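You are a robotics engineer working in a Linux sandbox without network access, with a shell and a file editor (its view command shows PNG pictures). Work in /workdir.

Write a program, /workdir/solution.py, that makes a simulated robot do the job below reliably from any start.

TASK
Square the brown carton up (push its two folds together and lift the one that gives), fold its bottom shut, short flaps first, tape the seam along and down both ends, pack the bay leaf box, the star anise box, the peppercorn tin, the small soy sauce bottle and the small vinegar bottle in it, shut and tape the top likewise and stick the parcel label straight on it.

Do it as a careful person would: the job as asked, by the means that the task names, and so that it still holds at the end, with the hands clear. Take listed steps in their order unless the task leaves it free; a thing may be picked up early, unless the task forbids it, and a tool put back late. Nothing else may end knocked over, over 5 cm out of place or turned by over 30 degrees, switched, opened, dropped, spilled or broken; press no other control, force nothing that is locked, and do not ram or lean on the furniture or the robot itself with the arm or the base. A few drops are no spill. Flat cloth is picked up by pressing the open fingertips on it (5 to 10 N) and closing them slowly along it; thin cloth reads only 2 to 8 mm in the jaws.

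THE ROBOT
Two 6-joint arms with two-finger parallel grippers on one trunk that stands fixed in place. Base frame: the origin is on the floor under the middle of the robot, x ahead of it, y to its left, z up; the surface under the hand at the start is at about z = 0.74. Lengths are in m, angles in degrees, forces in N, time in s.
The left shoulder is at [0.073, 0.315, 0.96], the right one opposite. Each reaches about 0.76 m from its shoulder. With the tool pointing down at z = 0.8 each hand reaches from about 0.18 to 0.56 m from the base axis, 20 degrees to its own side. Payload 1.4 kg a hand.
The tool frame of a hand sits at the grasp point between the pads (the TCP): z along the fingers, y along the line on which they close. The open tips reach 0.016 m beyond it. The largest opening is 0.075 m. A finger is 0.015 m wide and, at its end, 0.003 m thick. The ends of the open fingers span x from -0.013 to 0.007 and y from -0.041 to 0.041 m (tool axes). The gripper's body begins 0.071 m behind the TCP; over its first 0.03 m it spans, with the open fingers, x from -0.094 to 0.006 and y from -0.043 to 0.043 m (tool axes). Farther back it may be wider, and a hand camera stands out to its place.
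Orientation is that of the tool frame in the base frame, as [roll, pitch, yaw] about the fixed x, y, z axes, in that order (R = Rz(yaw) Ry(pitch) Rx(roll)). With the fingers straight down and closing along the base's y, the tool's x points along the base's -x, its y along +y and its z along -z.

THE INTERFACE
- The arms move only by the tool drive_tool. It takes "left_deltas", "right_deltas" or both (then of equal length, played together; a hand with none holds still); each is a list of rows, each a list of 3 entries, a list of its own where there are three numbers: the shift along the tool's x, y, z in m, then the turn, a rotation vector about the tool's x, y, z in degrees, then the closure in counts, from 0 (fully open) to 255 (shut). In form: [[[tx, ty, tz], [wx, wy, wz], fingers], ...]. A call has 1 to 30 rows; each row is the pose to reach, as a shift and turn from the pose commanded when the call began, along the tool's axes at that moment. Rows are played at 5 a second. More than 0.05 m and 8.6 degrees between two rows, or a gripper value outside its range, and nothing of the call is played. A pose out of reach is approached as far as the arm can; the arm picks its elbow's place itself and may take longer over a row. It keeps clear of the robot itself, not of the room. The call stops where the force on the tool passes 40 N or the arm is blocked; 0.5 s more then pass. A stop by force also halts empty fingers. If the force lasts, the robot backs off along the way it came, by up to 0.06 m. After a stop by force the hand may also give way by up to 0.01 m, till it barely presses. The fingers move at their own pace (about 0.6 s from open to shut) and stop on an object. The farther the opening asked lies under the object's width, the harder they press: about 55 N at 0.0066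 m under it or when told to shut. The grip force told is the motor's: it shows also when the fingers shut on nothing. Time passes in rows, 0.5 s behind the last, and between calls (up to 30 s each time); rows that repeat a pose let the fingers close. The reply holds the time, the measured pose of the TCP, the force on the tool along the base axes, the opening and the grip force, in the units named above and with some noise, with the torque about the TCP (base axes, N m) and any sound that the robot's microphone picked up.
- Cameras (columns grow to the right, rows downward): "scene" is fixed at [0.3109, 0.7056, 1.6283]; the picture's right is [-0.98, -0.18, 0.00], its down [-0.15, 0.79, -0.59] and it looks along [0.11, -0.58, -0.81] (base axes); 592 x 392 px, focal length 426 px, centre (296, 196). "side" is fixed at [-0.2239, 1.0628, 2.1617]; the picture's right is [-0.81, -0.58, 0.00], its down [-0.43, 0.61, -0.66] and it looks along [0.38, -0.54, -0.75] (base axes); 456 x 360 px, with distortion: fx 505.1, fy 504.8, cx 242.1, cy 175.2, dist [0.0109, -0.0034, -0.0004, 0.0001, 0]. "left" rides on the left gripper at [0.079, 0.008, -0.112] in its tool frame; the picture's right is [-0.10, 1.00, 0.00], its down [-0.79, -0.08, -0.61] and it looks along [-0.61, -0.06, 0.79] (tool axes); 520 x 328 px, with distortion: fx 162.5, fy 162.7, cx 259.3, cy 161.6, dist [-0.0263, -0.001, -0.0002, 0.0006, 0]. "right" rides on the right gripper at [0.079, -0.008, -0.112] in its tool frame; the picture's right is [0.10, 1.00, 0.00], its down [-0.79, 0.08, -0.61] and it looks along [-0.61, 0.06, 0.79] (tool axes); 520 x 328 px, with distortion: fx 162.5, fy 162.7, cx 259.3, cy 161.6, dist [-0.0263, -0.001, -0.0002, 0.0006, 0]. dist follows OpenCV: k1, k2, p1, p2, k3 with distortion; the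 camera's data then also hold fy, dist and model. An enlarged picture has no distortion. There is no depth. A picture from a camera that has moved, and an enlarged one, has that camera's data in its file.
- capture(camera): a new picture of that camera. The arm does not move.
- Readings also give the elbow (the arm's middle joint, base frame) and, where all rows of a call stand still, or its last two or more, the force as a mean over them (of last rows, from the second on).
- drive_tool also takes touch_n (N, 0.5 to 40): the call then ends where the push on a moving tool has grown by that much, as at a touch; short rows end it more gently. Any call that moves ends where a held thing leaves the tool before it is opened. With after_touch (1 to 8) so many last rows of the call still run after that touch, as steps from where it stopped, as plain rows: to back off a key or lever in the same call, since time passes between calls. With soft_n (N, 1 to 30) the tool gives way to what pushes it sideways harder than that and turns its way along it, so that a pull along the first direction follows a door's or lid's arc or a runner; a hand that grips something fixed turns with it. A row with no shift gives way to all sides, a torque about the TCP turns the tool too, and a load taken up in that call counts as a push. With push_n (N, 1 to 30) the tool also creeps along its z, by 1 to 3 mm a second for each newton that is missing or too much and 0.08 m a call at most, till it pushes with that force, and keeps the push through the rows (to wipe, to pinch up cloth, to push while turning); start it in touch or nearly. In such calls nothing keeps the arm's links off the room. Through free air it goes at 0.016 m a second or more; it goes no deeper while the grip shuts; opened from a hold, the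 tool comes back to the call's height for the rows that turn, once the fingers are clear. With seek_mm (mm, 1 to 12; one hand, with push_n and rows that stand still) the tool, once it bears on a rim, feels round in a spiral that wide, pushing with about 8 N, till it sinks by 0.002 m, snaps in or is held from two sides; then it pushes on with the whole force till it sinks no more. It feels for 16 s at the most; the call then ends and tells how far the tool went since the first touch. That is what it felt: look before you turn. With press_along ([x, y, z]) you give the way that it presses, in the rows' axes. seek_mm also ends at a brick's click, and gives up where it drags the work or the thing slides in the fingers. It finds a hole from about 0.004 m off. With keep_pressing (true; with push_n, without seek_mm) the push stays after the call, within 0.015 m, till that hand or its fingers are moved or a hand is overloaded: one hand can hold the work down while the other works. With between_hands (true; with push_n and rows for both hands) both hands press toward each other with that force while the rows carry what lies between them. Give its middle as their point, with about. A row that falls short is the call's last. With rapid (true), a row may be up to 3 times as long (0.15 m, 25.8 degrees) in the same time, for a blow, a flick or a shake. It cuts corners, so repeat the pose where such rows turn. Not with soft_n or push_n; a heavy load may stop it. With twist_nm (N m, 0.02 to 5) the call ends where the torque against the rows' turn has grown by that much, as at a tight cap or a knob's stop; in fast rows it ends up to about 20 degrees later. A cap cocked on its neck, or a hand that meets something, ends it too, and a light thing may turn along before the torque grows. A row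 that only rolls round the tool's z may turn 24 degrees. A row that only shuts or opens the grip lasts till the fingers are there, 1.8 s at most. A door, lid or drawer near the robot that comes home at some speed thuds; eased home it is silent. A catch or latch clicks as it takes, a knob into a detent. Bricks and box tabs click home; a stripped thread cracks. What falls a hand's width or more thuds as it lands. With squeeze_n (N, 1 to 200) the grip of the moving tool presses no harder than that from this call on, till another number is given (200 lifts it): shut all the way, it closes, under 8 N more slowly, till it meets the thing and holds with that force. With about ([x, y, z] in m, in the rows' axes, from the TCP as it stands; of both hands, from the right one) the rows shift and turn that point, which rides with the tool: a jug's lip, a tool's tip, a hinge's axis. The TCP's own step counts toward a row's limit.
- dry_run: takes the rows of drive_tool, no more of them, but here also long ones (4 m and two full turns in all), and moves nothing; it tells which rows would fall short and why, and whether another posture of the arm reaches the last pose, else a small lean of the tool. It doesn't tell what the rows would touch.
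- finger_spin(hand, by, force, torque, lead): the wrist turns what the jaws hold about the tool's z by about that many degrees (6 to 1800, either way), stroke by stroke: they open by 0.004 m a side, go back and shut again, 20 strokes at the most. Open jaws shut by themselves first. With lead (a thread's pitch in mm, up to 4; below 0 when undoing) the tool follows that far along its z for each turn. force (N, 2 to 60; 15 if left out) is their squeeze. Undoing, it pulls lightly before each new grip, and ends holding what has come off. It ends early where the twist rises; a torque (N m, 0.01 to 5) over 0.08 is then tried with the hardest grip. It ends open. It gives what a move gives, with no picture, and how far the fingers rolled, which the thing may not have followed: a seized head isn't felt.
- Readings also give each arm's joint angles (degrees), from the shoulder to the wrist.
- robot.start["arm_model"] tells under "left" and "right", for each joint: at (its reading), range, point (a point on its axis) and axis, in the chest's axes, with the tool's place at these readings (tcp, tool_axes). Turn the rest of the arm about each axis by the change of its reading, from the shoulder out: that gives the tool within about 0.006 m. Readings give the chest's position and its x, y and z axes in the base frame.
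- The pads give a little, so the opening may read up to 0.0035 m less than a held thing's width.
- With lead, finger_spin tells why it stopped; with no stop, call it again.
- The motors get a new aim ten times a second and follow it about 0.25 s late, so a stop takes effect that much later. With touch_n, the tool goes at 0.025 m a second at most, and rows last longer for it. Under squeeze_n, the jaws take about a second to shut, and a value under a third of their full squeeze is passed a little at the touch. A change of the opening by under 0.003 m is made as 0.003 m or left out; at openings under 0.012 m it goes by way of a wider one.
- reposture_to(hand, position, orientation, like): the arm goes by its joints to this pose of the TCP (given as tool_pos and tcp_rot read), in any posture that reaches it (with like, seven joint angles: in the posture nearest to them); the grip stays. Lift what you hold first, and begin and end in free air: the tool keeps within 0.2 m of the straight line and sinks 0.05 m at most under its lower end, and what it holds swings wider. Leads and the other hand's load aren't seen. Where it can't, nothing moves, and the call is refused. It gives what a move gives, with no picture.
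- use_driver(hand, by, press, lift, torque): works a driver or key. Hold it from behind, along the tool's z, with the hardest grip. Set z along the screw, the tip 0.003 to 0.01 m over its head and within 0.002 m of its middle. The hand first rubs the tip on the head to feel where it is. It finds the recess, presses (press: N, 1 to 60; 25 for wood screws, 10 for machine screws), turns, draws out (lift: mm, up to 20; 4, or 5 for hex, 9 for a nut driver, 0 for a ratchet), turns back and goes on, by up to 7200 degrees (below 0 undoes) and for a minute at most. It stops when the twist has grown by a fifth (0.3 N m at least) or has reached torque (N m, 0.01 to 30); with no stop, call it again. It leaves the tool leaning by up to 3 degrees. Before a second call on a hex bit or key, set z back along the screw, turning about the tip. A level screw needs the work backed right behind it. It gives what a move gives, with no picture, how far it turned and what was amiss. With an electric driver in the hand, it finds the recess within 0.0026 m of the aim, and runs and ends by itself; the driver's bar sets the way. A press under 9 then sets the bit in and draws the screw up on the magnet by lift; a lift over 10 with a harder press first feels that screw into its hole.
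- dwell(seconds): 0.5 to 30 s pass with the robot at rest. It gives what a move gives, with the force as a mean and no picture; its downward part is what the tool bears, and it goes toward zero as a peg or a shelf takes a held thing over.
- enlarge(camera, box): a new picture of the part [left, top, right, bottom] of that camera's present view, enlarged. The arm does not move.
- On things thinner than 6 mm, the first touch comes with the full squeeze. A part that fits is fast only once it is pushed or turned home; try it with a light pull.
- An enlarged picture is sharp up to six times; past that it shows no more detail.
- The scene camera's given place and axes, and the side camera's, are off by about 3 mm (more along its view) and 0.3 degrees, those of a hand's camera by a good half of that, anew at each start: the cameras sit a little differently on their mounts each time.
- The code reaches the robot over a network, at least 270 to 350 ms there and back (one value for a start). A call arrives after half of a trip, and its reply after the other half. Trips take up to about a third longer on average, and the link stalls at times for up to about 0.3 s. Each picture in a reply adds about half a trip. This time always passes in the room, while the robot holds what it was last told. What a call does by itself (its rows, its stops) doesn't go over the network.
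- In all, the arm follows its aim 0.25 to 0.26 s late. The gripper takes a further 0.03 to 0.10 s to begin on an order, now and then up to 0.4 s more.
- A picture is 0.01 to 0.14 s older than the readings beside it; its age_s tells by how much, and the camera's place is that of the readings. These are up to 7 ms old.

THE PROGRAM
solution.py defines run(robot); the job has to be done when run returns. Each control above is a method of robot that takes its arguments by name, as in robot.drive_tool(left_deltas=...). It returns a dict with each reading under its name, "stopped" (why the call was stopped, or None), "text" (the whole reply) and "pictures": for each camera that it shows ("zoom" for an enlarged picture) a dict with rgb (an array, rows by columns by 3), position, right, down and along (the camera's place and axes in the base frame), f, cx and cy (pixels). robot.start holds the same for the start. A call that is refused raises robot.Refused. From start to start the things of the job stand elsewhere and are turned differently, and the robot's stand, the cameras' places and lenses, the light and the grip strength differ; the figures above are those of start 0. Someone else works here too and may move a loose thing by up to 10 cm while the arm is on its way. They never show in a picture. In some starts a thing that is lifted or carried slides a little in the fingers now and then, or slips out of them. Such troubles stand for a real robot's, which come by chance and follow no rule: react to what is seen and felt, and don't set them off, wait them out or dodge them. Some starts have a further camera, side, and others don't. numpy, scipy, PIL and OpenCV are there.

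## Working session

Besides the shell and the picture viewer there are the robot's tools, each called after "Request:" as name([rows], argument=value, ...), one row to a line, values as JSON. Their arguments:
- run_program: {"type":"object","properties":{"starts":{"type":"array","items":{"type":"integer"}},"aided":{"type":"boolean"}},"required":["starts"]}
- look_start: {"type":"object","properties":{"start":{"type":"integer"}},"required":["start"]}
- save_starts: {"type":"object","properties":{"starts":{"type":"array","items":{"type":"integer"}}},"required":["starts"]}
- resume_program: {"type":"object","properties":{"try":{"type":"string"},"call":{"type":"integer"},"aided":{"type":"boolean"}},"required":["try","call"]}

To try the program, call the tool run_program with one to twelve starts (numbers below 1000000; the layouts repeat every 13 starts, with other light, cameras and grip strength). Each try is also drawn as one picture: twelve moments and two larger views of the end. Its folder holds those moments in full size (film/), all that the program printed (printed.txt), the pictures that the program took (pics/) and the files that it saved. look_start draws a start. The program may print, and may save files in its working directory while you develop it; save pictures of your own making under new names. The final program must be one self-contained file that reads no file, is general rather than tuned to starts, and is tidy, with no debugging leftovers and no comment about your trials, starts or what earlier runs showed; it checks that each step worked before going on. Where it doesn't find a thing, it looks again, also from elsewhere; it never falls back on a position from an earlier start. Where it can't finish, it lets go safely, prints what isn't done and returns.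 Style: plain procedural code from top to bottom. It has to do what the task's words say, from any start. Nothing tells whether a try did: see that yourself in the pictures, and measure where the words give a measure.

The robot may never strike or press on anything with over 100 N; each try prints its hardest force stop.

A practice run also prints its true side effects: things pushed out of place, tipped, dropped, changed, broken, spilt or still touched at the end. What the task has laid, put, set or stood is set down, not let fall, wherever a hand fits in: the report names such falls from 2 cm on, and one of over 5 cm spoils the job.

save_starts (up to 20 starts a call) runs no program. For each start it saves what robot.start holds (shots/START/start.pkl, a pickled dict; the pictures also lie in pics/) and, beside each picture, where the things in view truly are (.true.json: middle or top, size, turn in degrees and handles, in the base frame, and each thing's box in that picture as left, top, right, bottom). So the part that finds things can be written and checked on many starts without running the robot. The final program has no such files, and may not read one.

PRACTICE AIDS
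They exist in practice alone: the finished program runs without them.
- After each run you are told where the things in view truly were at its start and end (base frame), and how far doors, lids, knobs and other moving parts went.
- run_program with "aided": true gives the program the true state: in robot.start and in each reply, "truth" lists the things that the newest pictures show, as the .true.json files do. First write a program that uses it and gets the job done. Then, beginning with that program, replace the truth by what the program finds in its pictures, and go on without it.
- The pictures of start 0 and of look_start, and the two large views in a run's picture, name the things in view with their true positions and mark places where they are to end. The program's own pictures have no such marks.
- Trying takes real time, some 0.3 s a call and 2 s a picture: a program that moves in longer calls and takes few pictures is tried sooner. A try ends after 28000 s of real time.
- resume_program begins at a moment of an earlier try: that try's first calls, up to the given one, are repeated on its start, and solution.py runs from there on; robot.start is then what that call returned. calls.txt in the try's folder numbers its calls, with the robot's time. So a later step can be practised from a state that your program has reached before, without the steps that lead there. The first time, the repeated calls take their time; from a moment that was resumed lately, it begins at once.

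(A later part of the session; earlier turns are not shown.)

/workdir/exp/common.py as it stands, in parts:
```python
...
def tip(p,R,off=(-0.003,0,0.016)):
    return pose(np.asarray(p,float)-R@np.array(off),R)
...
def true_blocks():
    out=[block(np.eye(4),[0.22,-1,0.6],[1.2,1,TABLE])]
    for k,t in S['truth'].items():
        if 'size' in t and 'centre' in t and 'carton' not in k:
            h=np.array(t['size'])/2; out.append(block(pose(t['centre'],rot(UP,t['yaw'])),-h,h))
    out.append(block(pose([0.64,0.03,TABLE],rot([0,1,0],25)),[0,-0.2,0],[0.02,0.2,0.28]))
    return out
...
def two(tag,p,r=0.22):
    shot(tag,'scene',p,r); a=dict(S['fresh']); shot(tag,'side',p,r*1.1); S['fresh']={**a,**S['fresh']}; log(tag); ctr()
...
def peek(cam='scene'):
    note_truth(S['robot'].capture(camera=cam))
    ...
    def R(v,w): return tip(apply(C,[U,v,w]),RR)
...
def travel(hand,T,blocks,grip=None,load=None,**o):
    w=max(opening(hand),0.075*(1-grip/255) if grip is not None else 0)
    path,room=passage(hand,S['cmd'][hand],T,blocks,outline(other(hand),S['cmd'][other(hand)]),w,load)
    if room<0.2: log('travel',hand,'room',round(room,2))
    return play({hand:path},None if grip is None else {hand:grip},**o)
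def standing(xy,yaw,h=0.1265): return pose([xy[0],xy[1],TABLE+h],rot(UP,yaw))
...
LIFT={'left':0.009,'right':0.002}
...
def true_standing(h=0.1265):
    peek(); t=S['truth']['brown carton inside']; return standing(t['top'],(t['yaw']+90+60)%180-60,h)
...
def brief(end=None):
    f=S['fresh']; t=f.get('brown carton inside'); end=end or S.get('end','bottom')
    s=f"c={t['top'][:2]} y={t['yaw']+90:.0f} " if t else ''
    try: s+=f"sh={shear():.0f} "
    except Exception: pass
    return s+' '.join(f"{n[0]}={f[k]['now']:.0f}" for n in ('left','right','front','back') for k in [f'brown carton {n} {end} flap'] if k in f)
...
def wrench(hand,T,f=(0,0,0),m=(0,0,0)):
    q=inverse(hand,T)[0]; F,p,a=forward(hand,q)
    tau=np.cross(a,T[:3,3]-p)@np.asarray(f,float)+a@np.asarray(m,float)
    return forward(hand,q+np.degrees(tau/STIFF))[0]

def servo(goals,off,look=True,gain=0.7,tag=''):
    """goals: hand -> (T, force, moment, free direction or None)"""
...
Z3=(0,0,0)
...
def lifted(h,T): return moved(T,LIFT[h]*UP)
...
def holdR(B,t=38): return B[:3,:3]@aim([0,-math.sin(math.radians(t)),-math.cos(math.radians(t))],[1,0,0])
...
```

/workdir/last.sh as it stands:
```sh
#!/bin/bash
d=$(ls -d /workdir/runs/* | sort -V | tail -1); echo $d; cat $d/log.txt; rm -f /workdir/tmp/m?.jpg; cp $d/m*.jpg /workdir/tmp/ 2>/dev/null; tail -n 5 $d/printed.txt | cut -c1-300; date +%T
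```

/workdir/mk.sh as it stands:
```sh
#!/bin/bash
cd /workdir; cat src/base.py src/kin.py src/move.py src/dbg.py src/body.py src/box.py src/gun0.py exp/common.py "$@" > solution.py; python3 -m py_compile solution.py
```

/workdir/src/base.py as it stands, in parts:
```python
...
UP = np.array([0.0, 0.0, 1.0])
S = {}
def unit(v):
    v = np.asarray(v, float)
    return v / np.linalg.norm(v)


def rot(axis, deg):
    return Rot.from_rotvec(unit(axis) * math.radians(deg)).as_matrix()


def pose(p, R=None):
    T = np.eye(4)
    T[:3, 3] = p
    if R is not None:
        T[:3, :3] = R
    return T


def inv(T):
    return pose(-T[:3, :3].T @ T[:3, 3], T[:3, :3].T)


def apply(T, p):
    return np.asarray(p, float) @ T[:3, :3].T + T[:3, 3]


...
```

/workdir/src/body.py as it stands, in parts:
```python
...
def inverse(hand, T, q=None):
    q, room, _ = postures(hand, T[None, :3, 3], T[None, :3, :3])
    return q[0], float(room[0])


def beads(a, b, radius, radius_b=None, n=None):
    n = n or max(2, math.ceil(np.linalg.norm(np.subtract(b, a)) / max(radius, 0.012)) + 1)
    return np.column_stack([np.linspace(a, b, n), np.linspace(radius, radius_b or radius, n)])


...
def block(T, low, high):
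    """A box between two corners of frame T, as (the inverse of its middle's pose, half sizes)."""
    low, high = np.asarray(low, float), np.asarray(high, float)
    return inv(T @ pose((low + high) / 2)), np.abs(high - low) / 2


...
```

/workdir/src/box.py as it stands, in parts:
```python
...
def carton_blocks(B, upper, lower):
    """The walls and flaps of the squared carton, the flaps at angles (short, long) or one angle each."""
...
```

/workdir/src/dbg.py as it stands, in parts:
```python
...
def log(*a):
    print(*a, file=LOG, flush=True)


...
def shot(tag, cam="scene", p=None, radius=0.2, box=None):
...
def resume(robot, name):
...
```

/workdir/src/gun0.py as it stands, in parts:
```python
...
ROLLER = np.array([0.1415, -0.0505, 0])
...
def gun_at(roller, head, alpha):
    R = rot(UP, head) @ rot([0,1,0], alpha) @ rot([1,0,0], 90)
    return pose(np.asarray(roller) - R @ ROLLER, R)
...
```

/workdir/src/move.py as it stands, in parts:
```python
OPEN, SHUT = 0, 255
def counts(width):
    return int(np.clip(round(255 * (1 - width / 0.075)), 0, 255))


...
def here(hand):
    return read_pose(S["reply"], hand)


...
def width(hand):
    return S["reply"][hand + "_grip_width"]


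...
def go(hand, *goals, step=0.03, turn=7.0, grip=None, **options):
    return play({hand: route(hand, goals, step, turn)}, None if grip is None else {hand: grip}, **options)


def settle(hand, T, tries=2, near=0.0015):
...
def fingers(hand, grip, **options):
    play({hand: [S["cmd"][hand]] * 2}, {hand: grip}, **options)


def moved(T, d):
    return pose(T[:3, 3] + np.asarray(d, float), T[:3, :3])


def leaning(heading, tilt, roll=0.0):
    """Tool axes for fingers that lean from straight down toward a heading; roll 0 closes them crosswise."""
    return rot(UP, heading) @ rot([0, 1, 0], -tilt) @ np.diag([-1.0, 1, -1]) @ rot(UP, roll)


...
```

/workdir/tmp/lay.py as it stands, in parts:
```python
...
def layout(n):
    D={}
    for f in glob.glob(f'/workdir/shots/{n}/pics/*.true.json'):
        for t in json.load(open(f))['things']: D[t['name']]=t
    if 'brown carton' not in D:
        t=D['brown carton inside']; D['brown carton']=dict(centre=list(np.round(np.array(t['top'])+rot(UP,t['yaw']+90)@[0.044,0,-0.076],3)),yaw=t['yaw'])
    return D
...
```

View /workdir/tmp/a.jpg

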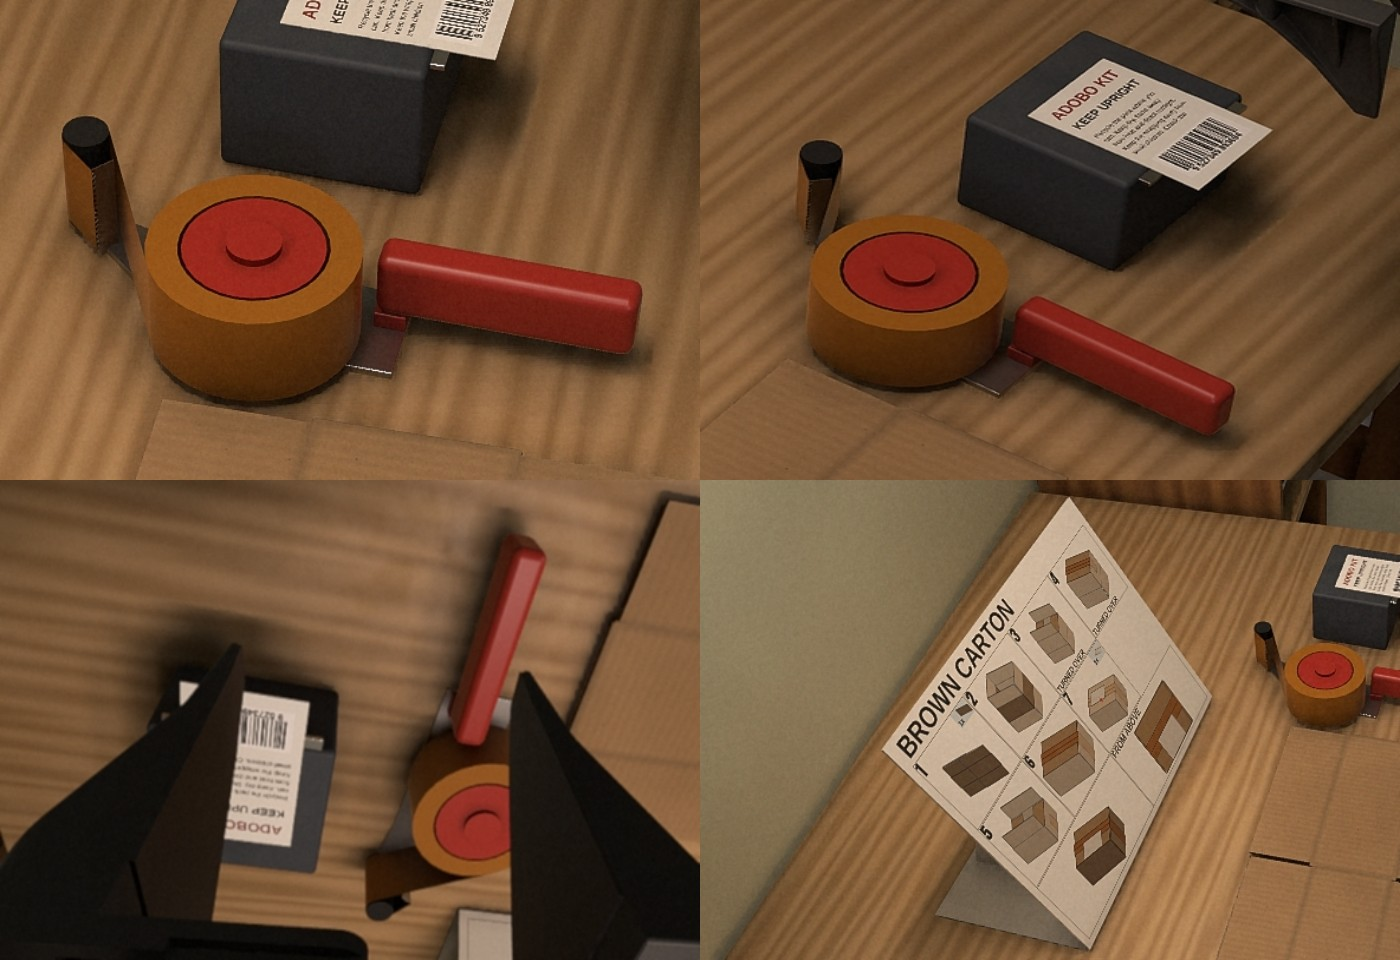

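```bash
cd /workdir && cat >> exp/common.py <<'EOF'

def gun_grip(flip,pitch,x=-0.066): return pose([x,-0.017,-0.003],leaning(0,pitch,180 if flip else 0))
GUN_BALLS=np.vstack([beads([-0.14,-0.017,0],[-0.04,-0.017,0],0.017),[[0.039+0.027*math.cos(a),0.01+0.027*math.sin(a),0,0.029] for a in np.arange(6)*math.pi/3],[[0.1415,-0.0505,z,0.012] for z in (-0.017,0,0.017)],[[0.105,-0.025,z,0.018] for z in (-0.011,0.011)]])
def gun_load(grip,slack=0.0):
    return np.column_stack([apply(inv(grip),GUN_BALLS[:,:3]),GUN_BALLS[:,3],np.full(len(GUN_BALLS),slack)])
def taping(B,y,z,alpha,x=0.0):
    return B@gun_at([x,y,z],-90,alpha)
def gun_wrench(G,grip,push=(0,0,0)):
    T=G@grip; W=np.array([0,0,4.0]); f=W+push
    return wrench('right',T,f,np.cross(apply(G,[0.02,0,-0.003])-T[:3,3],W)+np.cross(apply(G,ROLLER)-T[:3,3],push))
def gun_blocks(G): return [block(G,[-0.1535,-0.028,-0.018],[-0.026,-0.006,0.018]),block(G,[-0.03,-0.045,-0.029],[0.092,0.063,0.029]),block(G,[0.09,-0.063,-0.029],[0.154,-0.01,0.029])]
EOF
cat > tmp/q.py <<'EOF'
exec(open('/workdir/tmp/lay.py').read().split("if __name__")[0])
S['truth']=layout(0)
for h0 in (0.1265,0.054):
  for xy,yaw in (((0.47,-0.053),24),((0.47,0.0),24),((0.47,-0.053),10),((0.42,0.0),24),((0.45,0.0),40)):
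    B=standing(xy,yaw,h0)
    for p in (0,20,35):
        g=gun_grip(1,p); out=[]
        for y,z,a in ((-0.15,0,88),(-0.1255,0.054,88),(-0.08,0.066,70),(0,0.066,60),(0,0.066,35),(0.1135,0.066,35),(0.1255,0,35),(0.1255,0,70),(0.1255,0,90)):
            q,m=inverse('right',taping(B,y,z,a)@g); out.append(f"{m:.0f}")
        print(h0,xy,yaw,p,' '.join(out),inverse('right',taping(B,0,0.066,60)@g)[0].round())
for yaw in (-60,-70,-80):
  for p in (0,20,35):
    G=pose([0.367,-0.30,0.769],rot(UP,yaw)); print(yaw,p,inverse('right',G@gun_grip(1,p))[0].round(),inverse('right',G@gun_grip(0,30))[0].round())
EOF
python3 tmp/q.py
```

```text
0.1265 (0.47, -0.053) 24 0 49 56 55 60 49 39 38 51 50 [ 51.   2. 115. -27. 117. -30.]
0.1265 (0.47, -0.053) 24 20 69 65 66 51 32 23 23 46 65 [ 52.   9.  90.  13. 127. -18.]
0.1265 (0.47, -0.053) 24 35 55 41 42 30 25 -16 -16 28 51 [ 53.  23.  60.  47. 130.  -6.]
0.1265 (0.47, 0.0) 24 0 50 58 61 57 47 37 36 47 51 [ 55.  11. 105. -26. 121. -30.]
0.1265 (0.47, 0.0) 24 20 71 63 59 46 30 -16 -16 41 61 [ 57.  20.  76.  17. 131. -16.]
0.1265 (0.47, 0.0) 24 35 52 37 30 1 -16 -16 -16 -16 37 [ 57.  41.  31.  61. 133.  -3.]
0.1265 (0.47, -0.053) 10 0 38 48 56 45 36 28 28 37 45 [ 53.  11. 105. -26. 133. -30.]
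0.1265 (0.47, -0.053) 10 20 59 71 55 37 22 -16 -16 34 50 [ 54.  21.  74.  24. 141.  -9.]
0.1265 (0.47, -0.053) 10 35 61 48 35 -16 -16 -16 -16 -16 38 [ 53.  49.  14.  78. 140.   8.]
0.1265 (0.42, 0.0) 24 0 40 49 54 50 40 32 31 41 50 [ 62.   5. 111. -27. 128. -30.]
0.1265 (0.42, 0.0) 24 20 60 72 61 42 25 -16 -16 39 55 [ 63.  14.  83.  18. 136. -13.]
0.1265 (0.42, 0.0) 24 35 61 48 41 16 -16 -16 -16 5 46 [ 62.  32.  46.  59. 137.   3.]
0.1265 (0.45, 0.0) 40 0 51 60 59 58 47 48 39 49 49 [ 53.  -1. 117. -27. 103. -30.]
0.1265 (0.45, 0.0) 40 20 62 54 64 63 42 31 30 56 70 [ 56.   6.  95.   9. 115. -23.]
0.1265 (0.45, 0.0) 40 35 40 24 39 39 32 -12 15 42 54 [ 57.  18.  69.  39. 121. -15.]
0.054 (0.47, -0.053) 24 0 31 44 43 44 33 39 33 35 32 [ 51.   8. 126. -44. 117. -30.]
0.054 (0.47, -0.053) 24 20 56 64 62 51 32 24 23 46 60 [ 52.  10. 105.  -4. 127. -18.]
0.054 (0.47, -0.053) 24 35 71 61 63 48 25 -16 -16 47 67 [ 53.  20.  82.  29. 130.  -6.]
0.054 (0.47, 0.0) 24 0 32 45 47 46 38 37 36 40 35 [ 55.  16. 116. -42. 121. -30.]
0.054 (0.47, 0.0) 24 20 58 66 67 47 30 1 6 44 61 [ 57.  20.  93.   1. 131. -16.]
0.054 (0.47, 0.0) 24 35 69 58 53 35 13 -16 -16 25 55 [ 57.  31.  65.  37. 133.  -3.]
0.054 (0.47, -0.053) 10 0 29 36 44 45 36 29 28 37 35 [ 53.  16. 116. -42. 133. -30.]
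0.054 (0.47, -0.053) 10 20 45 55 55 37 22 -16 -16 35 50 [ 54.  20.  91.   7. 141.  -9.]
0.054 (0.47, -0.053) 10 35 63 65 54 29 -16 -16 -16 13 56 [ 53.  34.  59.  48. 140.   8.]
0.054 (0.42, 0.0) 24 0 30 37 41 45 36 32 31 37 33 [ 62.  11. 122. -43. 128. -30.]
0.054 (0.42, 0.0) 24 20 47 56 61 42 25 6 10 39 55 [ 63.  14.  99.   2. 136. -13.]
0.054 (0.42, 0.0) 24 35 64 65 59 41 17 -16 -16 33 62 [ 62.  25.  72.  39. 137.   3.]
0.054 (0.45, 0.0) 40 0 35 46 47 44 30 37 26 32 31 [ 53.   6. 129. -44. 103. -30.]
0.054 (0.45, 0.0) 40 20 62 65 65 63 42 31 30 56 57 [ 56.   7. 110.  -8. 115. -23.]
0.054 (0.45, 0.0) 40 35 57 49 60 57 32 24 23 55 70 [ 57.  15.  89.  21. 121. -15.]
-60 0 [  20.   19.  139.   22.   90. -100.] [ 20.  18. 141.  16. 120.  79.]
-60 20 [ 32.  24. 141.  16. 110. -87.] [ 20.  18. 141.  16. 120.  79.]
-60 35 [ 40.  33. 138.  16. 124. -78.] [ 20.  18. 141.  16. 120.  79.]
-70 0 [ 21.  22. 134.  24.  90. -89.] [ 21.  22. 134.  25. 120.  91.]
-70 20 [ 32.  28. 132.  24. 110. -77.] [ 21.  22. 134.  25. 120.  91.]
-70 35 [ 39.  37. 127.  28. 123. -67.] [ 21.  22. 134.  25. 120.  91.]
-80 0 [ 21.  25. 129.  26.  90. -79.] [ 21.  26. 127.  33. 119. 103.]
-80 20 [ 31.  33. 124.  31. 109. -68.] [ 21.  26. 127.  33. 119. 103.]
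-80 35 [ 37.  42. 117.  39. 121. -58.] [ 21.  26. 127.  33. 119. 103.]
```

```bash
cd /workdir && cat >> exp/common.py <<'EOF'
def gun_truth():
    peek(); t=S['truth']['red tape gun']; return pose([*t['centre'][:2],0.769],rot(UP,t['yaw']))
def room_no_gun():
    keep=S['truth'].pop('red tape gun'); bl=true_blocks(); S['truth']['red tape gun']=keep; return bl
def take_gun(G,grip,bl):
    T=lifted('right',G@grip); travel('right',T@pose([0,0,-0.07]),bl+gun_blocks(G),grip=counts(0.06)); go('right',T,step=0.015); settle('right',T); fingers('right',SHUT,squeeze_n=200); log('gun',width('right'))
def carry_gun(G,grip,push=(0,0,0),step=0.02): go('right',*[lifted('right',gun_wrench(g,grip,np.array(push,float))) for g in G],step=step,turn=6)
def gun_err(grip):
    G=moved(here('right'),-LIFT['right']*UP)@inv(grip); t=S['fresh'].get('red tape gun')
    log('  gun read',G[:3,3].round(3),'nose',G[:3,0].round(2),'n',G[:3,2].round(2),'true',t and (t['centre'],t['yaw'],t['tilt']),'w',width('right'))
EOF
cat > exp/g4.py <<'EOF'

def run(robot):
    resume(robot,'055_start13'); B=true_standing(); c=B[:3,3]+[0,0,0.05]
    bl=room_no_gun()+carton_blocks(B,(90,90),(0,0))
    G=gun_truth(); g0=gun_grip(0,30); take_gun(G,g0,bl)
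    G1=pose([0.367,-0.30,0.769],rot(UP,-65))
    carry_gun([moved(G,0.025*UP),moved(G1,0.025*UP),moved(G1,0.004*UP)],g0); go('right',lifted('right',moved(G1,-0.002*UP)@g0),step=0.005)
    fingers('right',counts(0.06)); go('right',S['cmd']['right']@pose([0,0,-0.08]),step=0.02)
    shot('turned','side',G1[:3,3],0.25); gun_err(g0)
    G=gun_truth(); g1=gun_grip(1,10); take_gun(G,g1,bl); shot('regrasp','side',G1[:3,3],0.25); gun_err(g1)
    carry_gun([moved(G,0.07*UP)],g1); shot('lift','side',G1[:3,3],0.25); gun_err(g1)
    G2=taping(B,-0.17,0.0,88)
    travel('right',lifted('right',gun_wrench(G2,g1)),bl,load=gun_load(g1))
    two('ready',apply(B,[0,-0.12,0.1]),0.25); gun_err(g1); shot('hand','right')
EOF
./mk.sh exp/g4.py
```

```text
(no output)
```

Request:
resume_program(try="055_start13", call=202, aided=true)

```text
start 13: the program ran to its end; ended at 467 s after 27 calls; force stops 0; side effects: padala carton back bottom is still touched; padala carton front bottom is still touched; padala gun is still touched; picture: runs/056_start13/film.png
truly, at the start (base frame, m): brown carton middle [0.419, 0.047, 0.742], turned -91.0 degrees; bay leaf box middle [0.67, 0.404, 0.76], turned 139.0 degrees; brown carton inside top [0.375, 0.048, 0.818], turned -91.0 degrees; star anise box middle [0.585, 0.306, 0.764], turned 139.0 degrees; peppercorn tin middle [0.497, 0.33, 0.772], turned 139.0 degrees; small soy sauce bottle middle [0.633, 0.49, 0.784], turned 139.0 degrees; small vinegar bottle middle [0.564, 0.411, 0.784], turned 139.0 degrees; parcel label middle [0.461, -0.459, 0.815], turned -94.0 degrees; brown carton back bottom flap middle [0.327, -0.1, 0.751], turned to 0.0 degrees (shut 90.0, open 0.0); brown carton front bottom flap middle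 [0.331, 0.049, 0.742], turned to 0.0 degrees (shut 90.0, open 0.0); brown carton left bottom flap middle [0.335, 0.084, 0.748], turned to 0.0 degrees (shut 90.0, open 0.0); brown carton back wall middle [0.416, -0.103, 0.751], turned to 178.0 degrees (shut 90.0, open 0.0); brown carton left wall middle [0.42, 0.082, 0.748], turned to 2.0 degrees (shut 90.0, open 0.0); brown carton back top flap middle [0.504, -0.105, 0.751], turned to 0.0 degrees (shut 90.0, open 0.0); brown carton front top flap middle [0.508, 0.045, 0.742], turned to 0.0 degrees (shut 90.0, open 0.0); brown carton left top flap middle [0.505, 0.08, 0.748], turned to 0.0 degrees (shut 90.0, open 0.0)
truly, at the end (base frame, m): brown carton middle [0.399, -0.086, 0.866], turned -66.0 degrees; bay leaf box middle [0.67, 0.404, 0.76], turned 139.0 degrees; brown carton inside top [0.469, -0.054, 0.911], turned -66.0 degrees; star anise box middle [0.585, 0.306, 0.764], turned 139.0 degrees; peppercorn tin middle [0.497, 0.33, 0.772], turned 139.0 degrees; small soy sauce bottle middle [0.633, 0.49, 0.784], turned 139.0 degrees; small vinegar bottle middle [0.564, 0.411, 0.784], turned 139.0 degrees; parcel label middle [0.461, -0.459, 0.815], turned -94.0 degrees; brown carton left bottom flap middle [0.438, 0.013, 0.912], turned to 91.7 degrees (shut 90.0, open 0.0); brown carton back bottom flap middle [0.504, -0.039, 0.918], turned to 88.0 degrees (shut 90.0, open 0.0); brown carton front bottom flap middle [0.433, -0.07, 0.917], turned to 90.3 degrees (shut 90.0, open 0.0); brown carton left wall middle [0.423, 0.048, 0.866], turned to 89.7 degrees (shut 90.0, open 0.0); red tape gun middle [0.552, -0.249, 1.0], turned -120.0 degrees; brown carton back wall middle [0.539, -0.023, 0.866], turned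 to 90.3 degrees (shut 90.0, open 0.0); brown carton right bottom flap middle [0.499, -0.121, 0.913], turned to 90.0 degrees (shut 90.0, open 0.0); brown carton left top flap middle [0.423, 0.047, 0.782], turned to 1.1 degrees (shut 90.0, open 0.0)
truly, parts that move: brown carton back bottom flap turns from 90 (shut) to 0 (open) degrees: 0 at the start, -2.9 to 88 on the way, 88 at the end; brown carton front bottom flap turns from 90 (shut) to 0 (open) degrees: 0 at the start, 0 to 90.3 on the way, 90.3 at the end; brown carton left bottom flap turns from 90 (shut) to 0 (open) degrees: 0 at the start, 0 to 151.5 on the way, 91.7 at the end; brown carton back wall turns from 90 (shut) to 0 (open) degrees: 178 at the start, 87.7 to 178 on the way, 90.3 at the end; brown carton left wall turns from 90 (shut) to 0 (open) degrees: 2 at the start, 2 to 92.3 on the way, 89.7 at the end; brown carton back top flap turns from 90 (shut) to 0 (open) degrees: 0 at the start, 0 to 1.2 on the way, 0.4 at the end; brown carton front top flap turns from 90 (shut) to 0 (open) degrees: 0 at the start, -2 to 0.9 on the way, 0.8 at the end; brown carton left top flap turns from 90 (shut) to 0 (open) degrees: 0 at the start, 0 to 1.2 on the way, 1.1 at the end
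```

```bash
cd /workdir && ./last.sh
```

```text
/workdir/runs/056_start13
resumed at 419.4 state of 418.2
gun 0.0216
  gun read [ 0.345 -0.264  0.832] nose [ 0.42 -0.91 -0.01] n [ 0.02 -0.    1.  ] true ([0.367, -0.296, 0.769], -63.0, 0) w 0.0596
gun 0.022
  gun read [ 0.366 -0.299  0.769] nose [ 0.45 -0.89  0.  ] n [0. 0. 1.] true ([0.368, -0.296, 0.769], -61.0, 1) w 0.022
  gun read [ 0.363 -0.297  0.836] nose [ 0.46 -0.89 -0.01] n [0.02 0.   1.  ] true ([0.364, -0.296, 0.834], -61.0, 4) w 0.0216
ready
   truth c=[0.399, -0.086, 0.866] yaw=-66.0 tilt=90 z=[0.816, 0.917] lbf=92 bbf=88 Fbf=90 lw=90 bw=90 rbf=90 ltf=1
  gun read [ 0.553 -0.247  1.007] nose [ 0.   -0.03 -1.  ] n [-0.92 -0.4   0.01] true ([0.552, -0.249, 1.0], -120.0, 87) w 0.0216
16:52:57
```

View /workdir/runs/056_start13/m0.jpg

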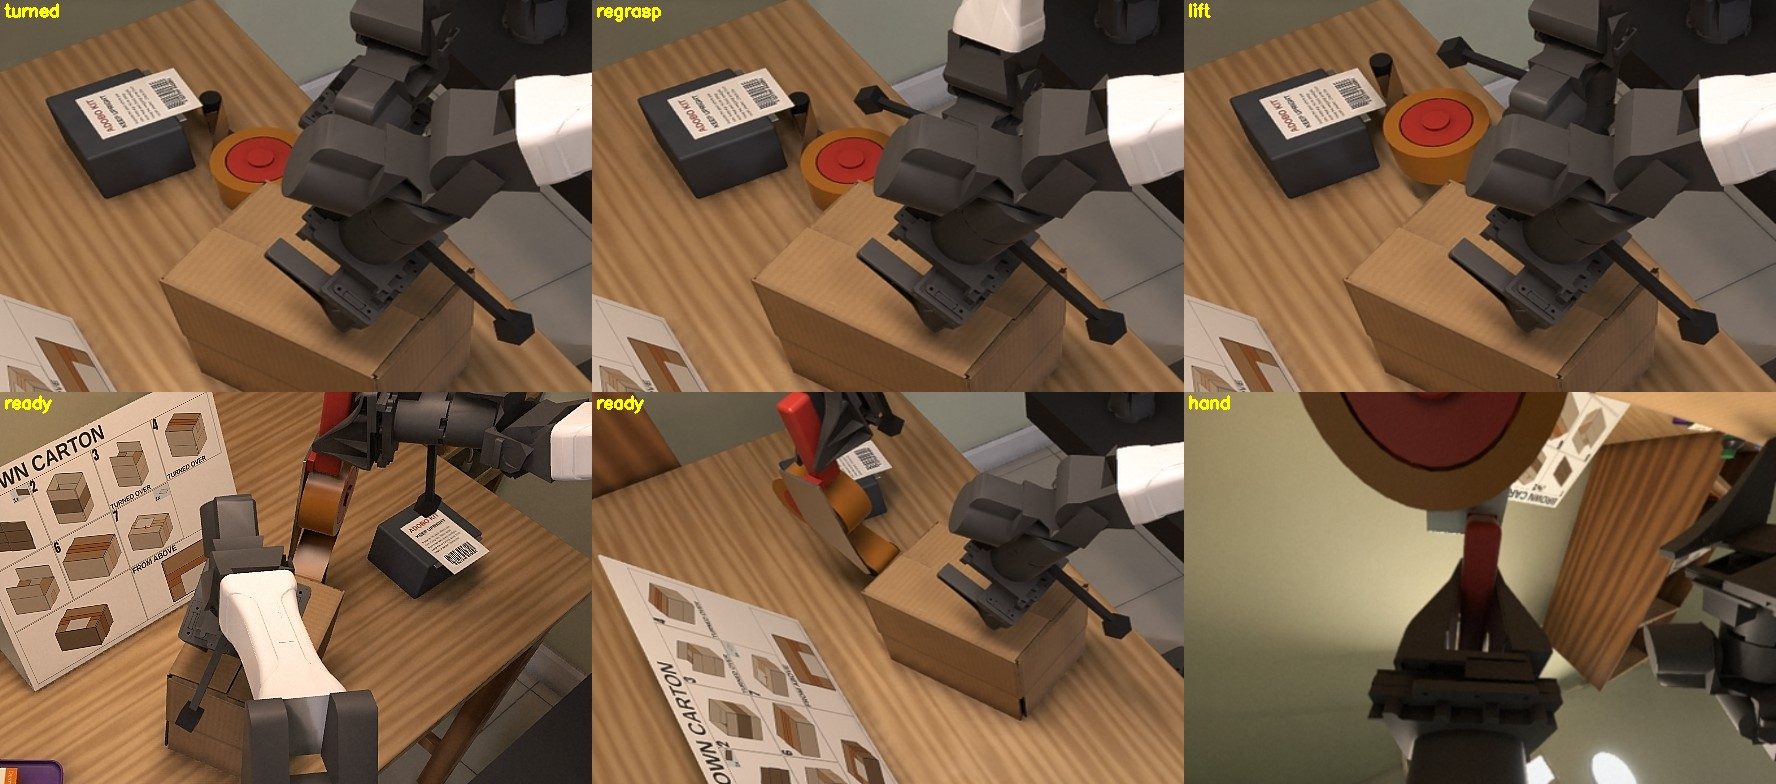

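```bash
cd /workdir && tail -n 1 runs/056_start13/calls.txt && cat >> exp/common.py <<'EOF'
def said(): return ' '.join(l for l in S['reply']['text'].split('\n') if not l.startswith(('left','right','chest','time')))
def roll_to(B,g,y,z,alpha,push,off,free=None,x=0.0,step=0.008,look=True):
    G=taping(B,y,z,alpha,x); R=B[:3,:3]
    go('right',moved(lifted('right',gun_wrench(G,g,R@np.array(push,float))),R@off),step=step,turn=4)
    now=apply(inv(B)@moved(here('right'),-LIFT['right']*UP)@inv(g),ROLLER); e=now-[x,y,z]
    s=f"y={y:.3f} z={z:.3f} a={alpha} o={np.round(off*1000)} e={np.round(e*1000)} F={np.round(R.T@S['reply']['right_contact_force'])} {said()}"
    if free is not None: e=e-unit(free)*(e@unit(free))
    off[:]=np.clip(off-0.7*e,-0.04,0.04)
    if look:
        peek('side'); t=S['fresh'].get('red tape gun'); s+=' '+brief()
        if t: s+=f" gun_err={np.round(1000*R.T@(np.array(t['centre'])-(moved(here('right'),-LIFT['right']*UP)@inv(g))[:3,3]))}"
        new=[n for n in S['fresh'] if 'tape' in n and 'gun' not in n]
        if new: s+=str([S['fresh'][n] for n in new])
    log(' '.join(s.replace('. ',' ').replace('.]',']').split()))
EOF
cat > exp/g5.py <<'EOF'

def run(robot):
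    resume(robot,'056_start13'); B=true_standing(); g=gun_grip(1,10); off=np.zeros(3); c=apply(B,[0,-0.11,0.05]); Y=0.1255; Z=0.066
    roll_to(B,g,-0.15,0.003,88,Z3,off); roll_to(B,g,-0.135,0.003,88,Z3,off)
    roll_to(B,g,-Y,0.003,88,(0,2,0),off,(0,1,0)); roll_to(B,g,-Y,0.003,88,(0,5,0),off,(0,1,0)); shot('touch','scene',c,0.12)
    for z in (0.018,0.033,0.048): roll_to(B,g,-Y,z,88,(0,5,1),off,(0,1,0))
    shot('up','scene',c,0.12)
    for a in (10,45,80):
        n=np.array([0,-math.cos(math.radians(a)),math.sin(math.radians(a))]); roll_to(B,g,-0.1135+0.012*n[1],0.054+0.012*n[2],88,-5*n,off,n)
    shot('edge','scene',c,0.12)
    for y,a in ((-0.10,82),(-0.08,74),(-0.06,66),(-0.04,60)): roll_to(B,g,y,Z,a,(0,2,-7),off,UP)
    two('top',c,0.13); shot('lefthand','left')
EOF
./mk.sh exp/g5.py
```

```text
229 467.0 s capture
```

Request:
resume_program(try="056_start13", call=229, aided=true)

```text
start 13: the program ran to its end; ended at 499 s after 35 calls; force stops 0; side effects: padala carton back bottom is still touched; padala carton front bottom is still touched; padala gun is still touched; picture: runs/057_start13/film.png
truly, at the start (base frame, m): brown carton middle [0.419, 0.047, 0.742], turned -91.0 degrees; bay leaf box middle [0.67, 0.404, 0.76], turned 139.0 degrees; brown carton inside top [0.375, 0.048, 0.818], turned -91.0 degrees; star anise box middle [0.585, 0.306, 0.764], turned 139.0 degrees; peppercorn tin middle [0.497, 0.33, 0.772], turned 139.0 degrees; small soy sauce bottle middle [0.633, 0.49, 0.784], turned 139.0 degrees; small vinegar bottle middle [0.564, 0.411, 0.784], turned 139.0 degrees; parcel label middle [0.461, -0.459, 0.815], turned -94.0 degrees; brown carton back bottom flap middle [0.327, -0.1, 0.751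], turned to 0.0 degrees (shut 90.0, open 0.0); brown carton front bottom flap middle [0.331, 0.049, 0.742], turned to 0.0 degrees (shut 90.0, open 0.0); brown carton left bottom flap middle [0.335, 0.084, 0.748], turned to 0.0 degrees (shut 90.0, open 0.0); brown carton back wall middle [0.416, -0.103, 0.751], turned to 178.0 degrees (shut 90.0, open 0.0); brown carton left wall middle [0.42, 0.082, 0.748], turned to 2.0 degrees (shut 90.0, open 0.0); brown carton back top flap middle [0.504, -0.105, 0.751], turned to 0.0 degrees (shut 90.0, open 0.0); brown carton front top flap middle [0.508, 0.045, 0.742], turned to 0.0 degrees (shut 90.0, open 0.0); brown carton left top flap middle [0.505, 0.08, 0.748], turned to 0.0 degrees (shut 90.0, open 0.0)
truly, at the end (base frame, m): brown carton middle [0.396, -0.076, 0.869], turned -69.0 degrees; bay leaf box middle [0.67, 0.404, 0.76], turned 139.0 degrees; brown carton inside top [0.467, -0.046, 0.914], turned -69.0 degrees; star anise box middle [0.585, 0.306, 0.764], turned 139.0 degrees; peppercorn tin middle [0.497, 0.33, 0.772], turned 139.0 degrees; small soy sauce bottle middle [0.633, 0.49, 0.784], turned 139.0 degrees; small vinegar bottle middle [0.564, 0.411, 0.784], turned 139.0 degrees; parcel label middle [0.461, -0.459, 0.815], turned -94.0 degrees; brown carton left bottom flap middle [0.441, 0.023, 0.913], turned to 91.7 degrees (shut 90.0, open 0.0); brown carton back bottom flap middle [0.503, -0.031, 0.92], turned to 90.3 degrees (shut 90.0, open 0.0); brown carton front bottom flap middle [0.431, -0.06, 0.92], turned to 90.3 degrees (shut 90.0, open 0.0); brown carton left wall middle [0.427, 0.057, 0.866], turned to 90.3 degrees (shut 90.0, open 0.0); red tape gun middle [0.505, -0.128, 1.045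], turned -94.0 degrees; brown carton back wall middle [0.539, -0.019, 0.869], turned to 89.7 degrees (shut 90.0, open 0.0); brown carton right bottom flap middle [0.494, -0.115, 0.918], turned to 90.0 degrees (shut 90.0, open 0.0); brown carton left top flap middle [0.428, 0.054, 0.781], turned to 1.1 degrees (shut 90.0, open 0.0)
truly, parts that move: brown carton back bottom flap turns from 90 (shut) to 0 (open) degrees: 0 at the start, 0 to 90.3 on the way, 90.3 at the end; brown carton front bottom flap turns from 90 (shut) to 0 (open) degrees: 0 at the start, 0 to 90.3 on the way, 90.3 at the end; brown carton left bottom flap turns from 90 (shut) to 0 (open) degrees: 0 at the start, 0 to 91.7 on the way, 91.7 at the end; brown carton back wall turns from 90 (shut) to 0 (open) degrees: 178 at the start, 89.7 to 178 on the way, 89.7 at the end; brown carton left wall turns from 90 (shut) to 0 (open) degrees: 2 at the start, 2 to 90.3 on the way, 90.3 at the end; brown carton back top flap turns from 90 (shut) to 0 (open) degrees: 0 at the start, 0 to 0.4 on the way, 0.4 at the end; brown carton front top flap turns from 90 (shut) to 0 (open) degrees: 0 at the start, 0 to 0 on the way, 0 at the end; brown carton left top flap turns from 90 (shut) to 0 (open) degrees: 0 at the start, 0 to 1.1 on the way, 1.1 at the end
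```

```bash
cd /workdir && ./last.sh
```

```text
/workdir/runs/057_start13
resumed at 467.0 state of 465.8
y=-0.150 z=0.003 a=88 o=[0 0 0] e=[ 2 -0 -1] F=[ 7 -3 -4] c=[0.469, -0.054] y=24 sh=90 l=92 r=90 f=90 b=88 gun_err=[-3 -4 -9]
y=-0.135 z=0.003 a=88 o=[-1 0 1] e=[-0 1 -1] F=[ 3 -1 -4] c=[0.469, -0.054] y=24 sh=90 l=92 r=90 f=90 b=88 gun_err=[-3 -4 -8]
y=-0.126 z=0.003 a=88 o=[-1 -0 2] e=[-1 9 -1] F=[ 7 -3 -2] c=[0.468, -0.054] y=24 sh=90 l=92 r=90 f=90 b=88 gun_err=[-2 -6 -8]
y=-0.126 z=0.003 a=88 o=[ 0 -0 2] e=[-1 12 -2] F=[ 1 -5 -4] c=[0.468, -0.054] y=24 sh=90 l=92 r=90 f=90 b=88 gun_err=[-3 -9 -8]
y=-0.126 z=0.018 a=88 o=[ 1 -0 4] e=[ 3 12 -0] F=[ 1 -5 -7] heard: rip c=[0.468, -0.054] y=24 sh=90 l=92 r=90 f=90 b=88 gun_err=[-3 -8 -9]
y=-0.126 z=0.033 a=88 o=[-1 -0 4] e=[ 3 12 2] F=[-2 -3 -8] heard: rip c=[0.468, -0.054] y=24 sh=90 l=92 r=90 f=90 b=88 gun_err=[-3 -8 -8]
y=-0.126 z=0.048 a=88 o=[-3 -0 3] e=[ 1 13 0] F=[-1 -4 -8] heard: rip c=[0.468, -0.054] y=24 sh=90 l=92 r=90 f=90 b=88 gun_err=[-3 -9 -8]
y=-0.125 z=0.056 a=88 o=[-4 -0 3] e=[ -7 12 -10] F=[ 0 -4 -6] c=[0.468, -0.054] y=24 sh=90 l=92 r=90 f=90 b=88 gun_err=[-2 -9 -8]
y=-0.122 z=0.062 a=88 o=[1 1 8] e=[-22 9 -20] F=[-5 -3 -7] c=[0.468, -0.054] y=24 sh=90 l=92 r=90 f=90 b=88 gun_err=[-4 -8 -6]
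y=-0.116 z=0.066 a=88 o=[17 5 12] e=[-20 1 -29] F=[ -7 0 -10] c=[0.468, -0.054] y=24 sh=90 l=92 r=90 f=90 b=88 gun_err=[-4 -7 -6]
y=-0.100 z=0.066 a=82 o=[31 7 13] e=[-22 -11 -42] F=[-7 -6 -7] c=[0.468, -0.054] y=24 sh=90 l=92 r=90 f=90 b=88 gun_err=[ -3 -10 -5]
y=-0.080 z=0.066 a=74 o=[40 15 13] e=[-23 -28 -44] F=[-3 -8 -4] heard: snap c=[0.468, -0.054] y=24 sh=90 l=92 r=90 f=90 b=88 gun_err=[ -2 -11 -4]
y=-0.060 z=0.066 a=66 o=[40 34 13] e=[-27 -39 -32] F=[-10 -17 -7] the left forearm leant on something, up to 8 N c=[0.468, -0.05] y=23 sh=90 l=92 r=90 f=90 b=90 gun_err=[ -2 -14 -2]
!! stopped None ['right hand out of reach, approached as far as the arm can: row 2 (row 2: the arm would meet the other arm; short by 0.005 m and 1.0 degrees)']
y=-0.040 z=0.066 a=60 o=[40 40 13] e=[-29 -54 -29] F=[ -8 -18 -5] the left forearm leant on something, up to 10 N c=[0.467, -0.047] y=22 sh=90 l=92 r=90 f=90 b=90 gun_err=[ -2 -14 -2]
top
   truth c=[0.396, -0.076, 0.869] yaw=-69.0 tilt=90 z=[0.816, 0.923] lbf=92 bbf=90 Fbf=90 lw=90 bw=90 rbf=90 ltf=1
16:56:12
```

View /workdir/runs/057_start13/m0.jpg

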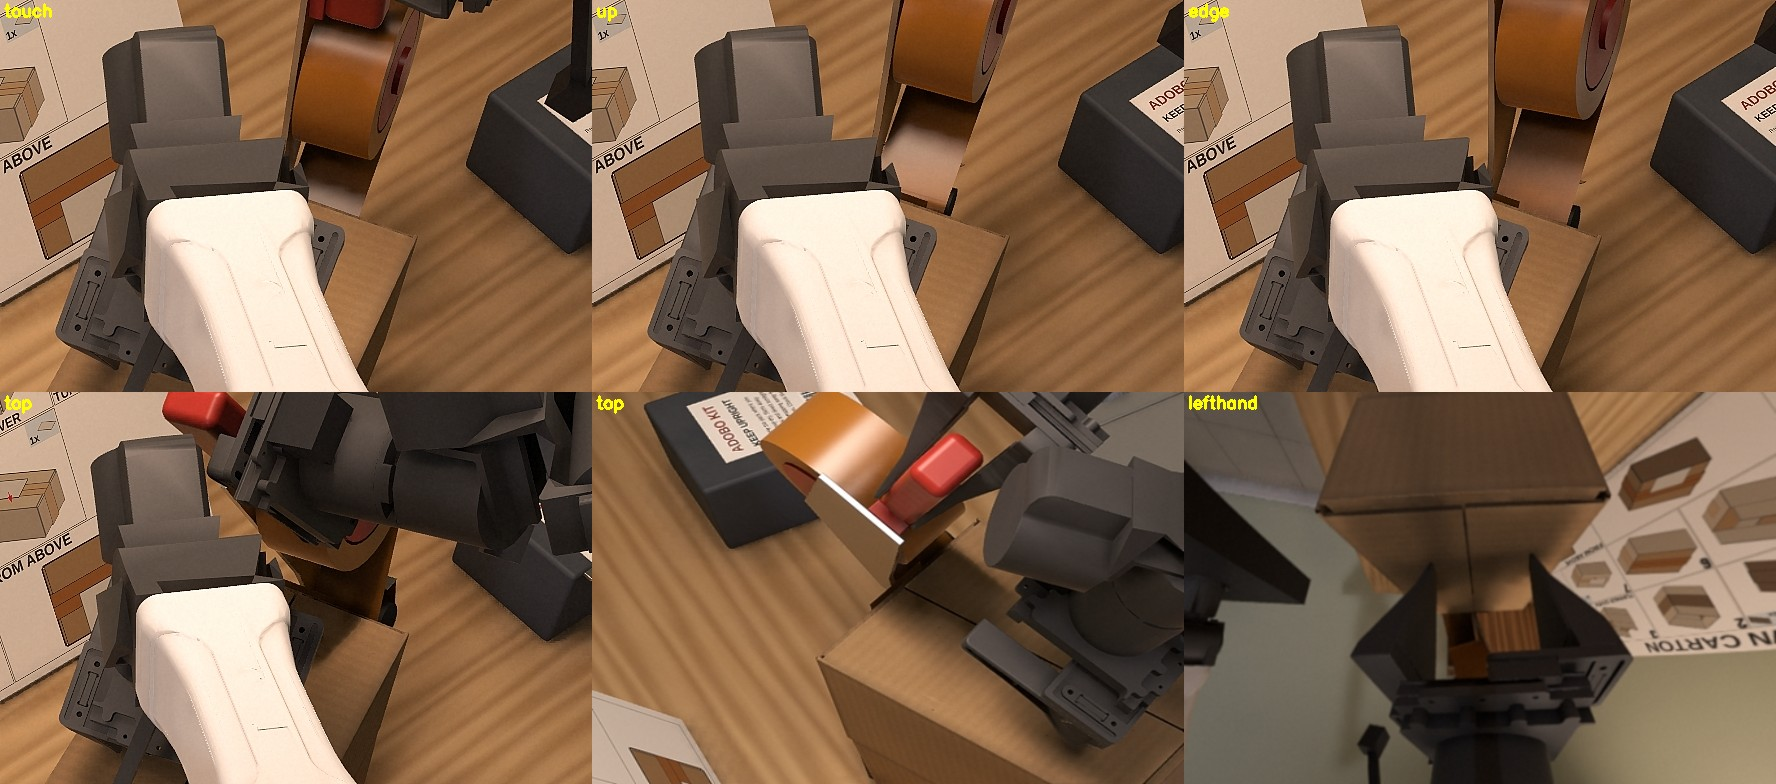

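```bash
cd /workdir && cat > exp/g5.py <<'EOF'

def run(robot):
    resume(robot,'056_start13'); B=true_standing(); g=gun_grip(1,10); off=np.zeros(3); c=apply(B,[0,-0.11,0.05]); Y=0.1255; Z=0.066
    lo={'left':np.zeros(3)}
    for t,al in ((46,0.045),(54,0.05),(62,0.055),(62,0.06)):
        T=lifted('left',tip(apply(B,[0,al,0.054]),holdR(B,t))); servo({'left':(T,-18*UP,Z3,UP)},lo,tag=f'lean{t}')
    log(inverse('left',T))
    roll_to(B,g,-0.15,0.008,88,Z3,off); roll_to(B,g,-0.125,0.008,88,Z3,off)
    roll_to(B,g,-Y+0.008,0.008,88,(0,3,0),off,(0,1,0))
    for z in (0.025,0.04,0.055,0.067,0.078): roll_to(B,g,-Y+0.008,z,88,(0,3,3),off,(0,1,0))
    shot('edge','side',c,0.12)
    roll_to(B,g,-0.09,0.078,85,(0,3,0),off,UP)
    for y,a in ((-0.075,80),(-0.055,75),(-0.035,75),(-0.015,75)): roll_to(B,g,y,Z+0.006,a,(0,3,-5),off,UP)
    two('top',c,0.13); shot('lefthand','left')
EOF
./mk.sh exp/g5.py
```

```text
(no output)
```

Request:
resume_program(try="056_start13", call=229, aided=true)

```text
start 13: the program ran to its end; ended at 511 s after 39 calls; force stops 0; side effects: padala carton back bottom is still touched; padala carton front bottom is still touched; padala gun is still touched; picture: runs/058_start13/film.png
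truly, at the start (base frame, m): brown carton middle [0.419, 0.047, 0.742], turned -91.0 degrees; bay leaf box middle [0.67, 0.404, 0.76], turned 139.0 degrees; brown carton inside top [0.375, 0.048, 0.818], turned -91.0 degrees; star anise box middle [0.585, 0.306, 0.764], turned 139.0 degrees; peppercorn tin middle [0.497, 0.33, 0.772], turned 139.0 degrees; small soy sauce bottle middle [0.633, 0.49, 0.784], turned 139.0 degrees; small vinegar bottle middle [0.564, 0.411, 0.784], turned 139.0 degrees; parcel label middle [0.461, -0.459, 0.815], turned -94.0 degrees; brown carton back bottom flap middle [0.327, -0.1, 0.751], turned to 0.0 degrees (shut 90.0, open 0.0); brown carton front bottom flap middle [0.331, 0.049, 0.742], turned to 0.0 degrees (shut 90.0, open 0.0); brown carton left bottom flap middle [0.335, 0.084, 0.748], turned to 0.0 degrees (shut 90.0, open 0.0); brown carton back wall middle [0.416, -0.103, 0.751], turned to 178.0 degrees (shut 90.0, open 0.0); brown carton left wall middle [0.42, 0.082, 0.748], turned to 2.0 degrees (shut 90.0, open 0.0); brown carton back top flap middle [0.504, -0.105, 0.751], turned to 0.0 degrees (shut 90.0, open 0.0); brown carton front top flap middle [0.508, 0.045, 0.742], turned to 0.0 degrees (shut 90.0, open 0.0); brown carton left top flap middle [0.505, 0.08, 0.748], turned to 0.0 degrees (shut 90.0, open 0.0)
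truly, at the end (base frame, m): brown carton middle [0.356, 0.035, 0.866], turned -79.0 degrees; bay leaf box middle [0.67, 0.404, 0.76], turned 139.0 degrees; brown carton inside top [0.431, 0.051, 0.911], turned -79.0 degrees; star anise box middle [0.585, 0.306, 0.764], turned 139.0 degrees; peppercorn tin middle [0.497, 0.33, 0.772], turned 139.0 degrees; small soy sauce bottle middle [0.633, 0.49, 0.784], turned 139.0 degrees; small vinegar bottle middle [0.564, 0.411, 0.784], turned 139.0 degrees; parcel label middle [0.461, -0.459, 0.815], turned -94.0 degrees; brown carton back bottom flap middle [0.473, 0.056, 0.933], turned to 64.9 degrees (shut 90.0, open 0.0); brown carton right bottom flap middle [0.447, -0.023, 0.914], turned to 88.7 degrees (shut 90.0, open 0.0); brown carton front bottom flap middle [0.393, 0.043, 0.925], turned to 78.4 degrees (shut 90.0, open 0.0); red tape gun middle [0.491, -0.082, 1.028], turned -131.0 degrees; brown carton left bottom flap middle [0.416, 0.121, 0.912], turned to 91.6 degrees (shut 90.0, open 0.0); brown carton back wall middle [0.507, 0.063, 0.866], turned to 91.3 degrees (shut 90.0, open 0.0); brown carton right wall middle [0.454, -0.061, 0.866], turned to 88.7 degrees (shut 90.0, open 0.0); brown carton left wall middle [0.41, 0.159, 0.866], turned to 88.7 degrees (shut 90.0, open 0.0)
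truly, parts that move: brown carton back bottom flap turns from 90 (shut) to 0 (open) degrees: 0 at the start, 0 to 90.3 on the way, 64.9 at the end; brown carton front bottom flap turns from 90 (shut) to 0 (open) degrees: 0 at the start, 0 to 90.3 on the way, 78.4 at the end; brown carton left bottom flap turns from 90 (shut) to 0 (open) degrees: 0 at the start, 0 to 91.7 on the way, 91.6 at the end; brown carton back wall turns from 90 (shut) to 0 (open) degrees: 178 at the start, 90.3 to 178 on the way, 91.3 at the end; brown carton left wall turns from 90 (shut) to 0 (open) degrees: 2 at the start, 2 to 89.7 on the way, 88.7 at the end; brown carton back top flap turns from 90 (shut) to 0 (open) degrees: 0 at the start, 0 to 0 on the way, 0 at the end; brown carton front top flap turns from 90 (shut) to 0 (open) degrees: 0 at the start, 0 to 0 on the way, 0 at the end; brown carton left top flap turns from 90 (shut) to 0 (open) degrees: 0 at the start, 0 to 1.1 on the way, 1.1 at the end
```

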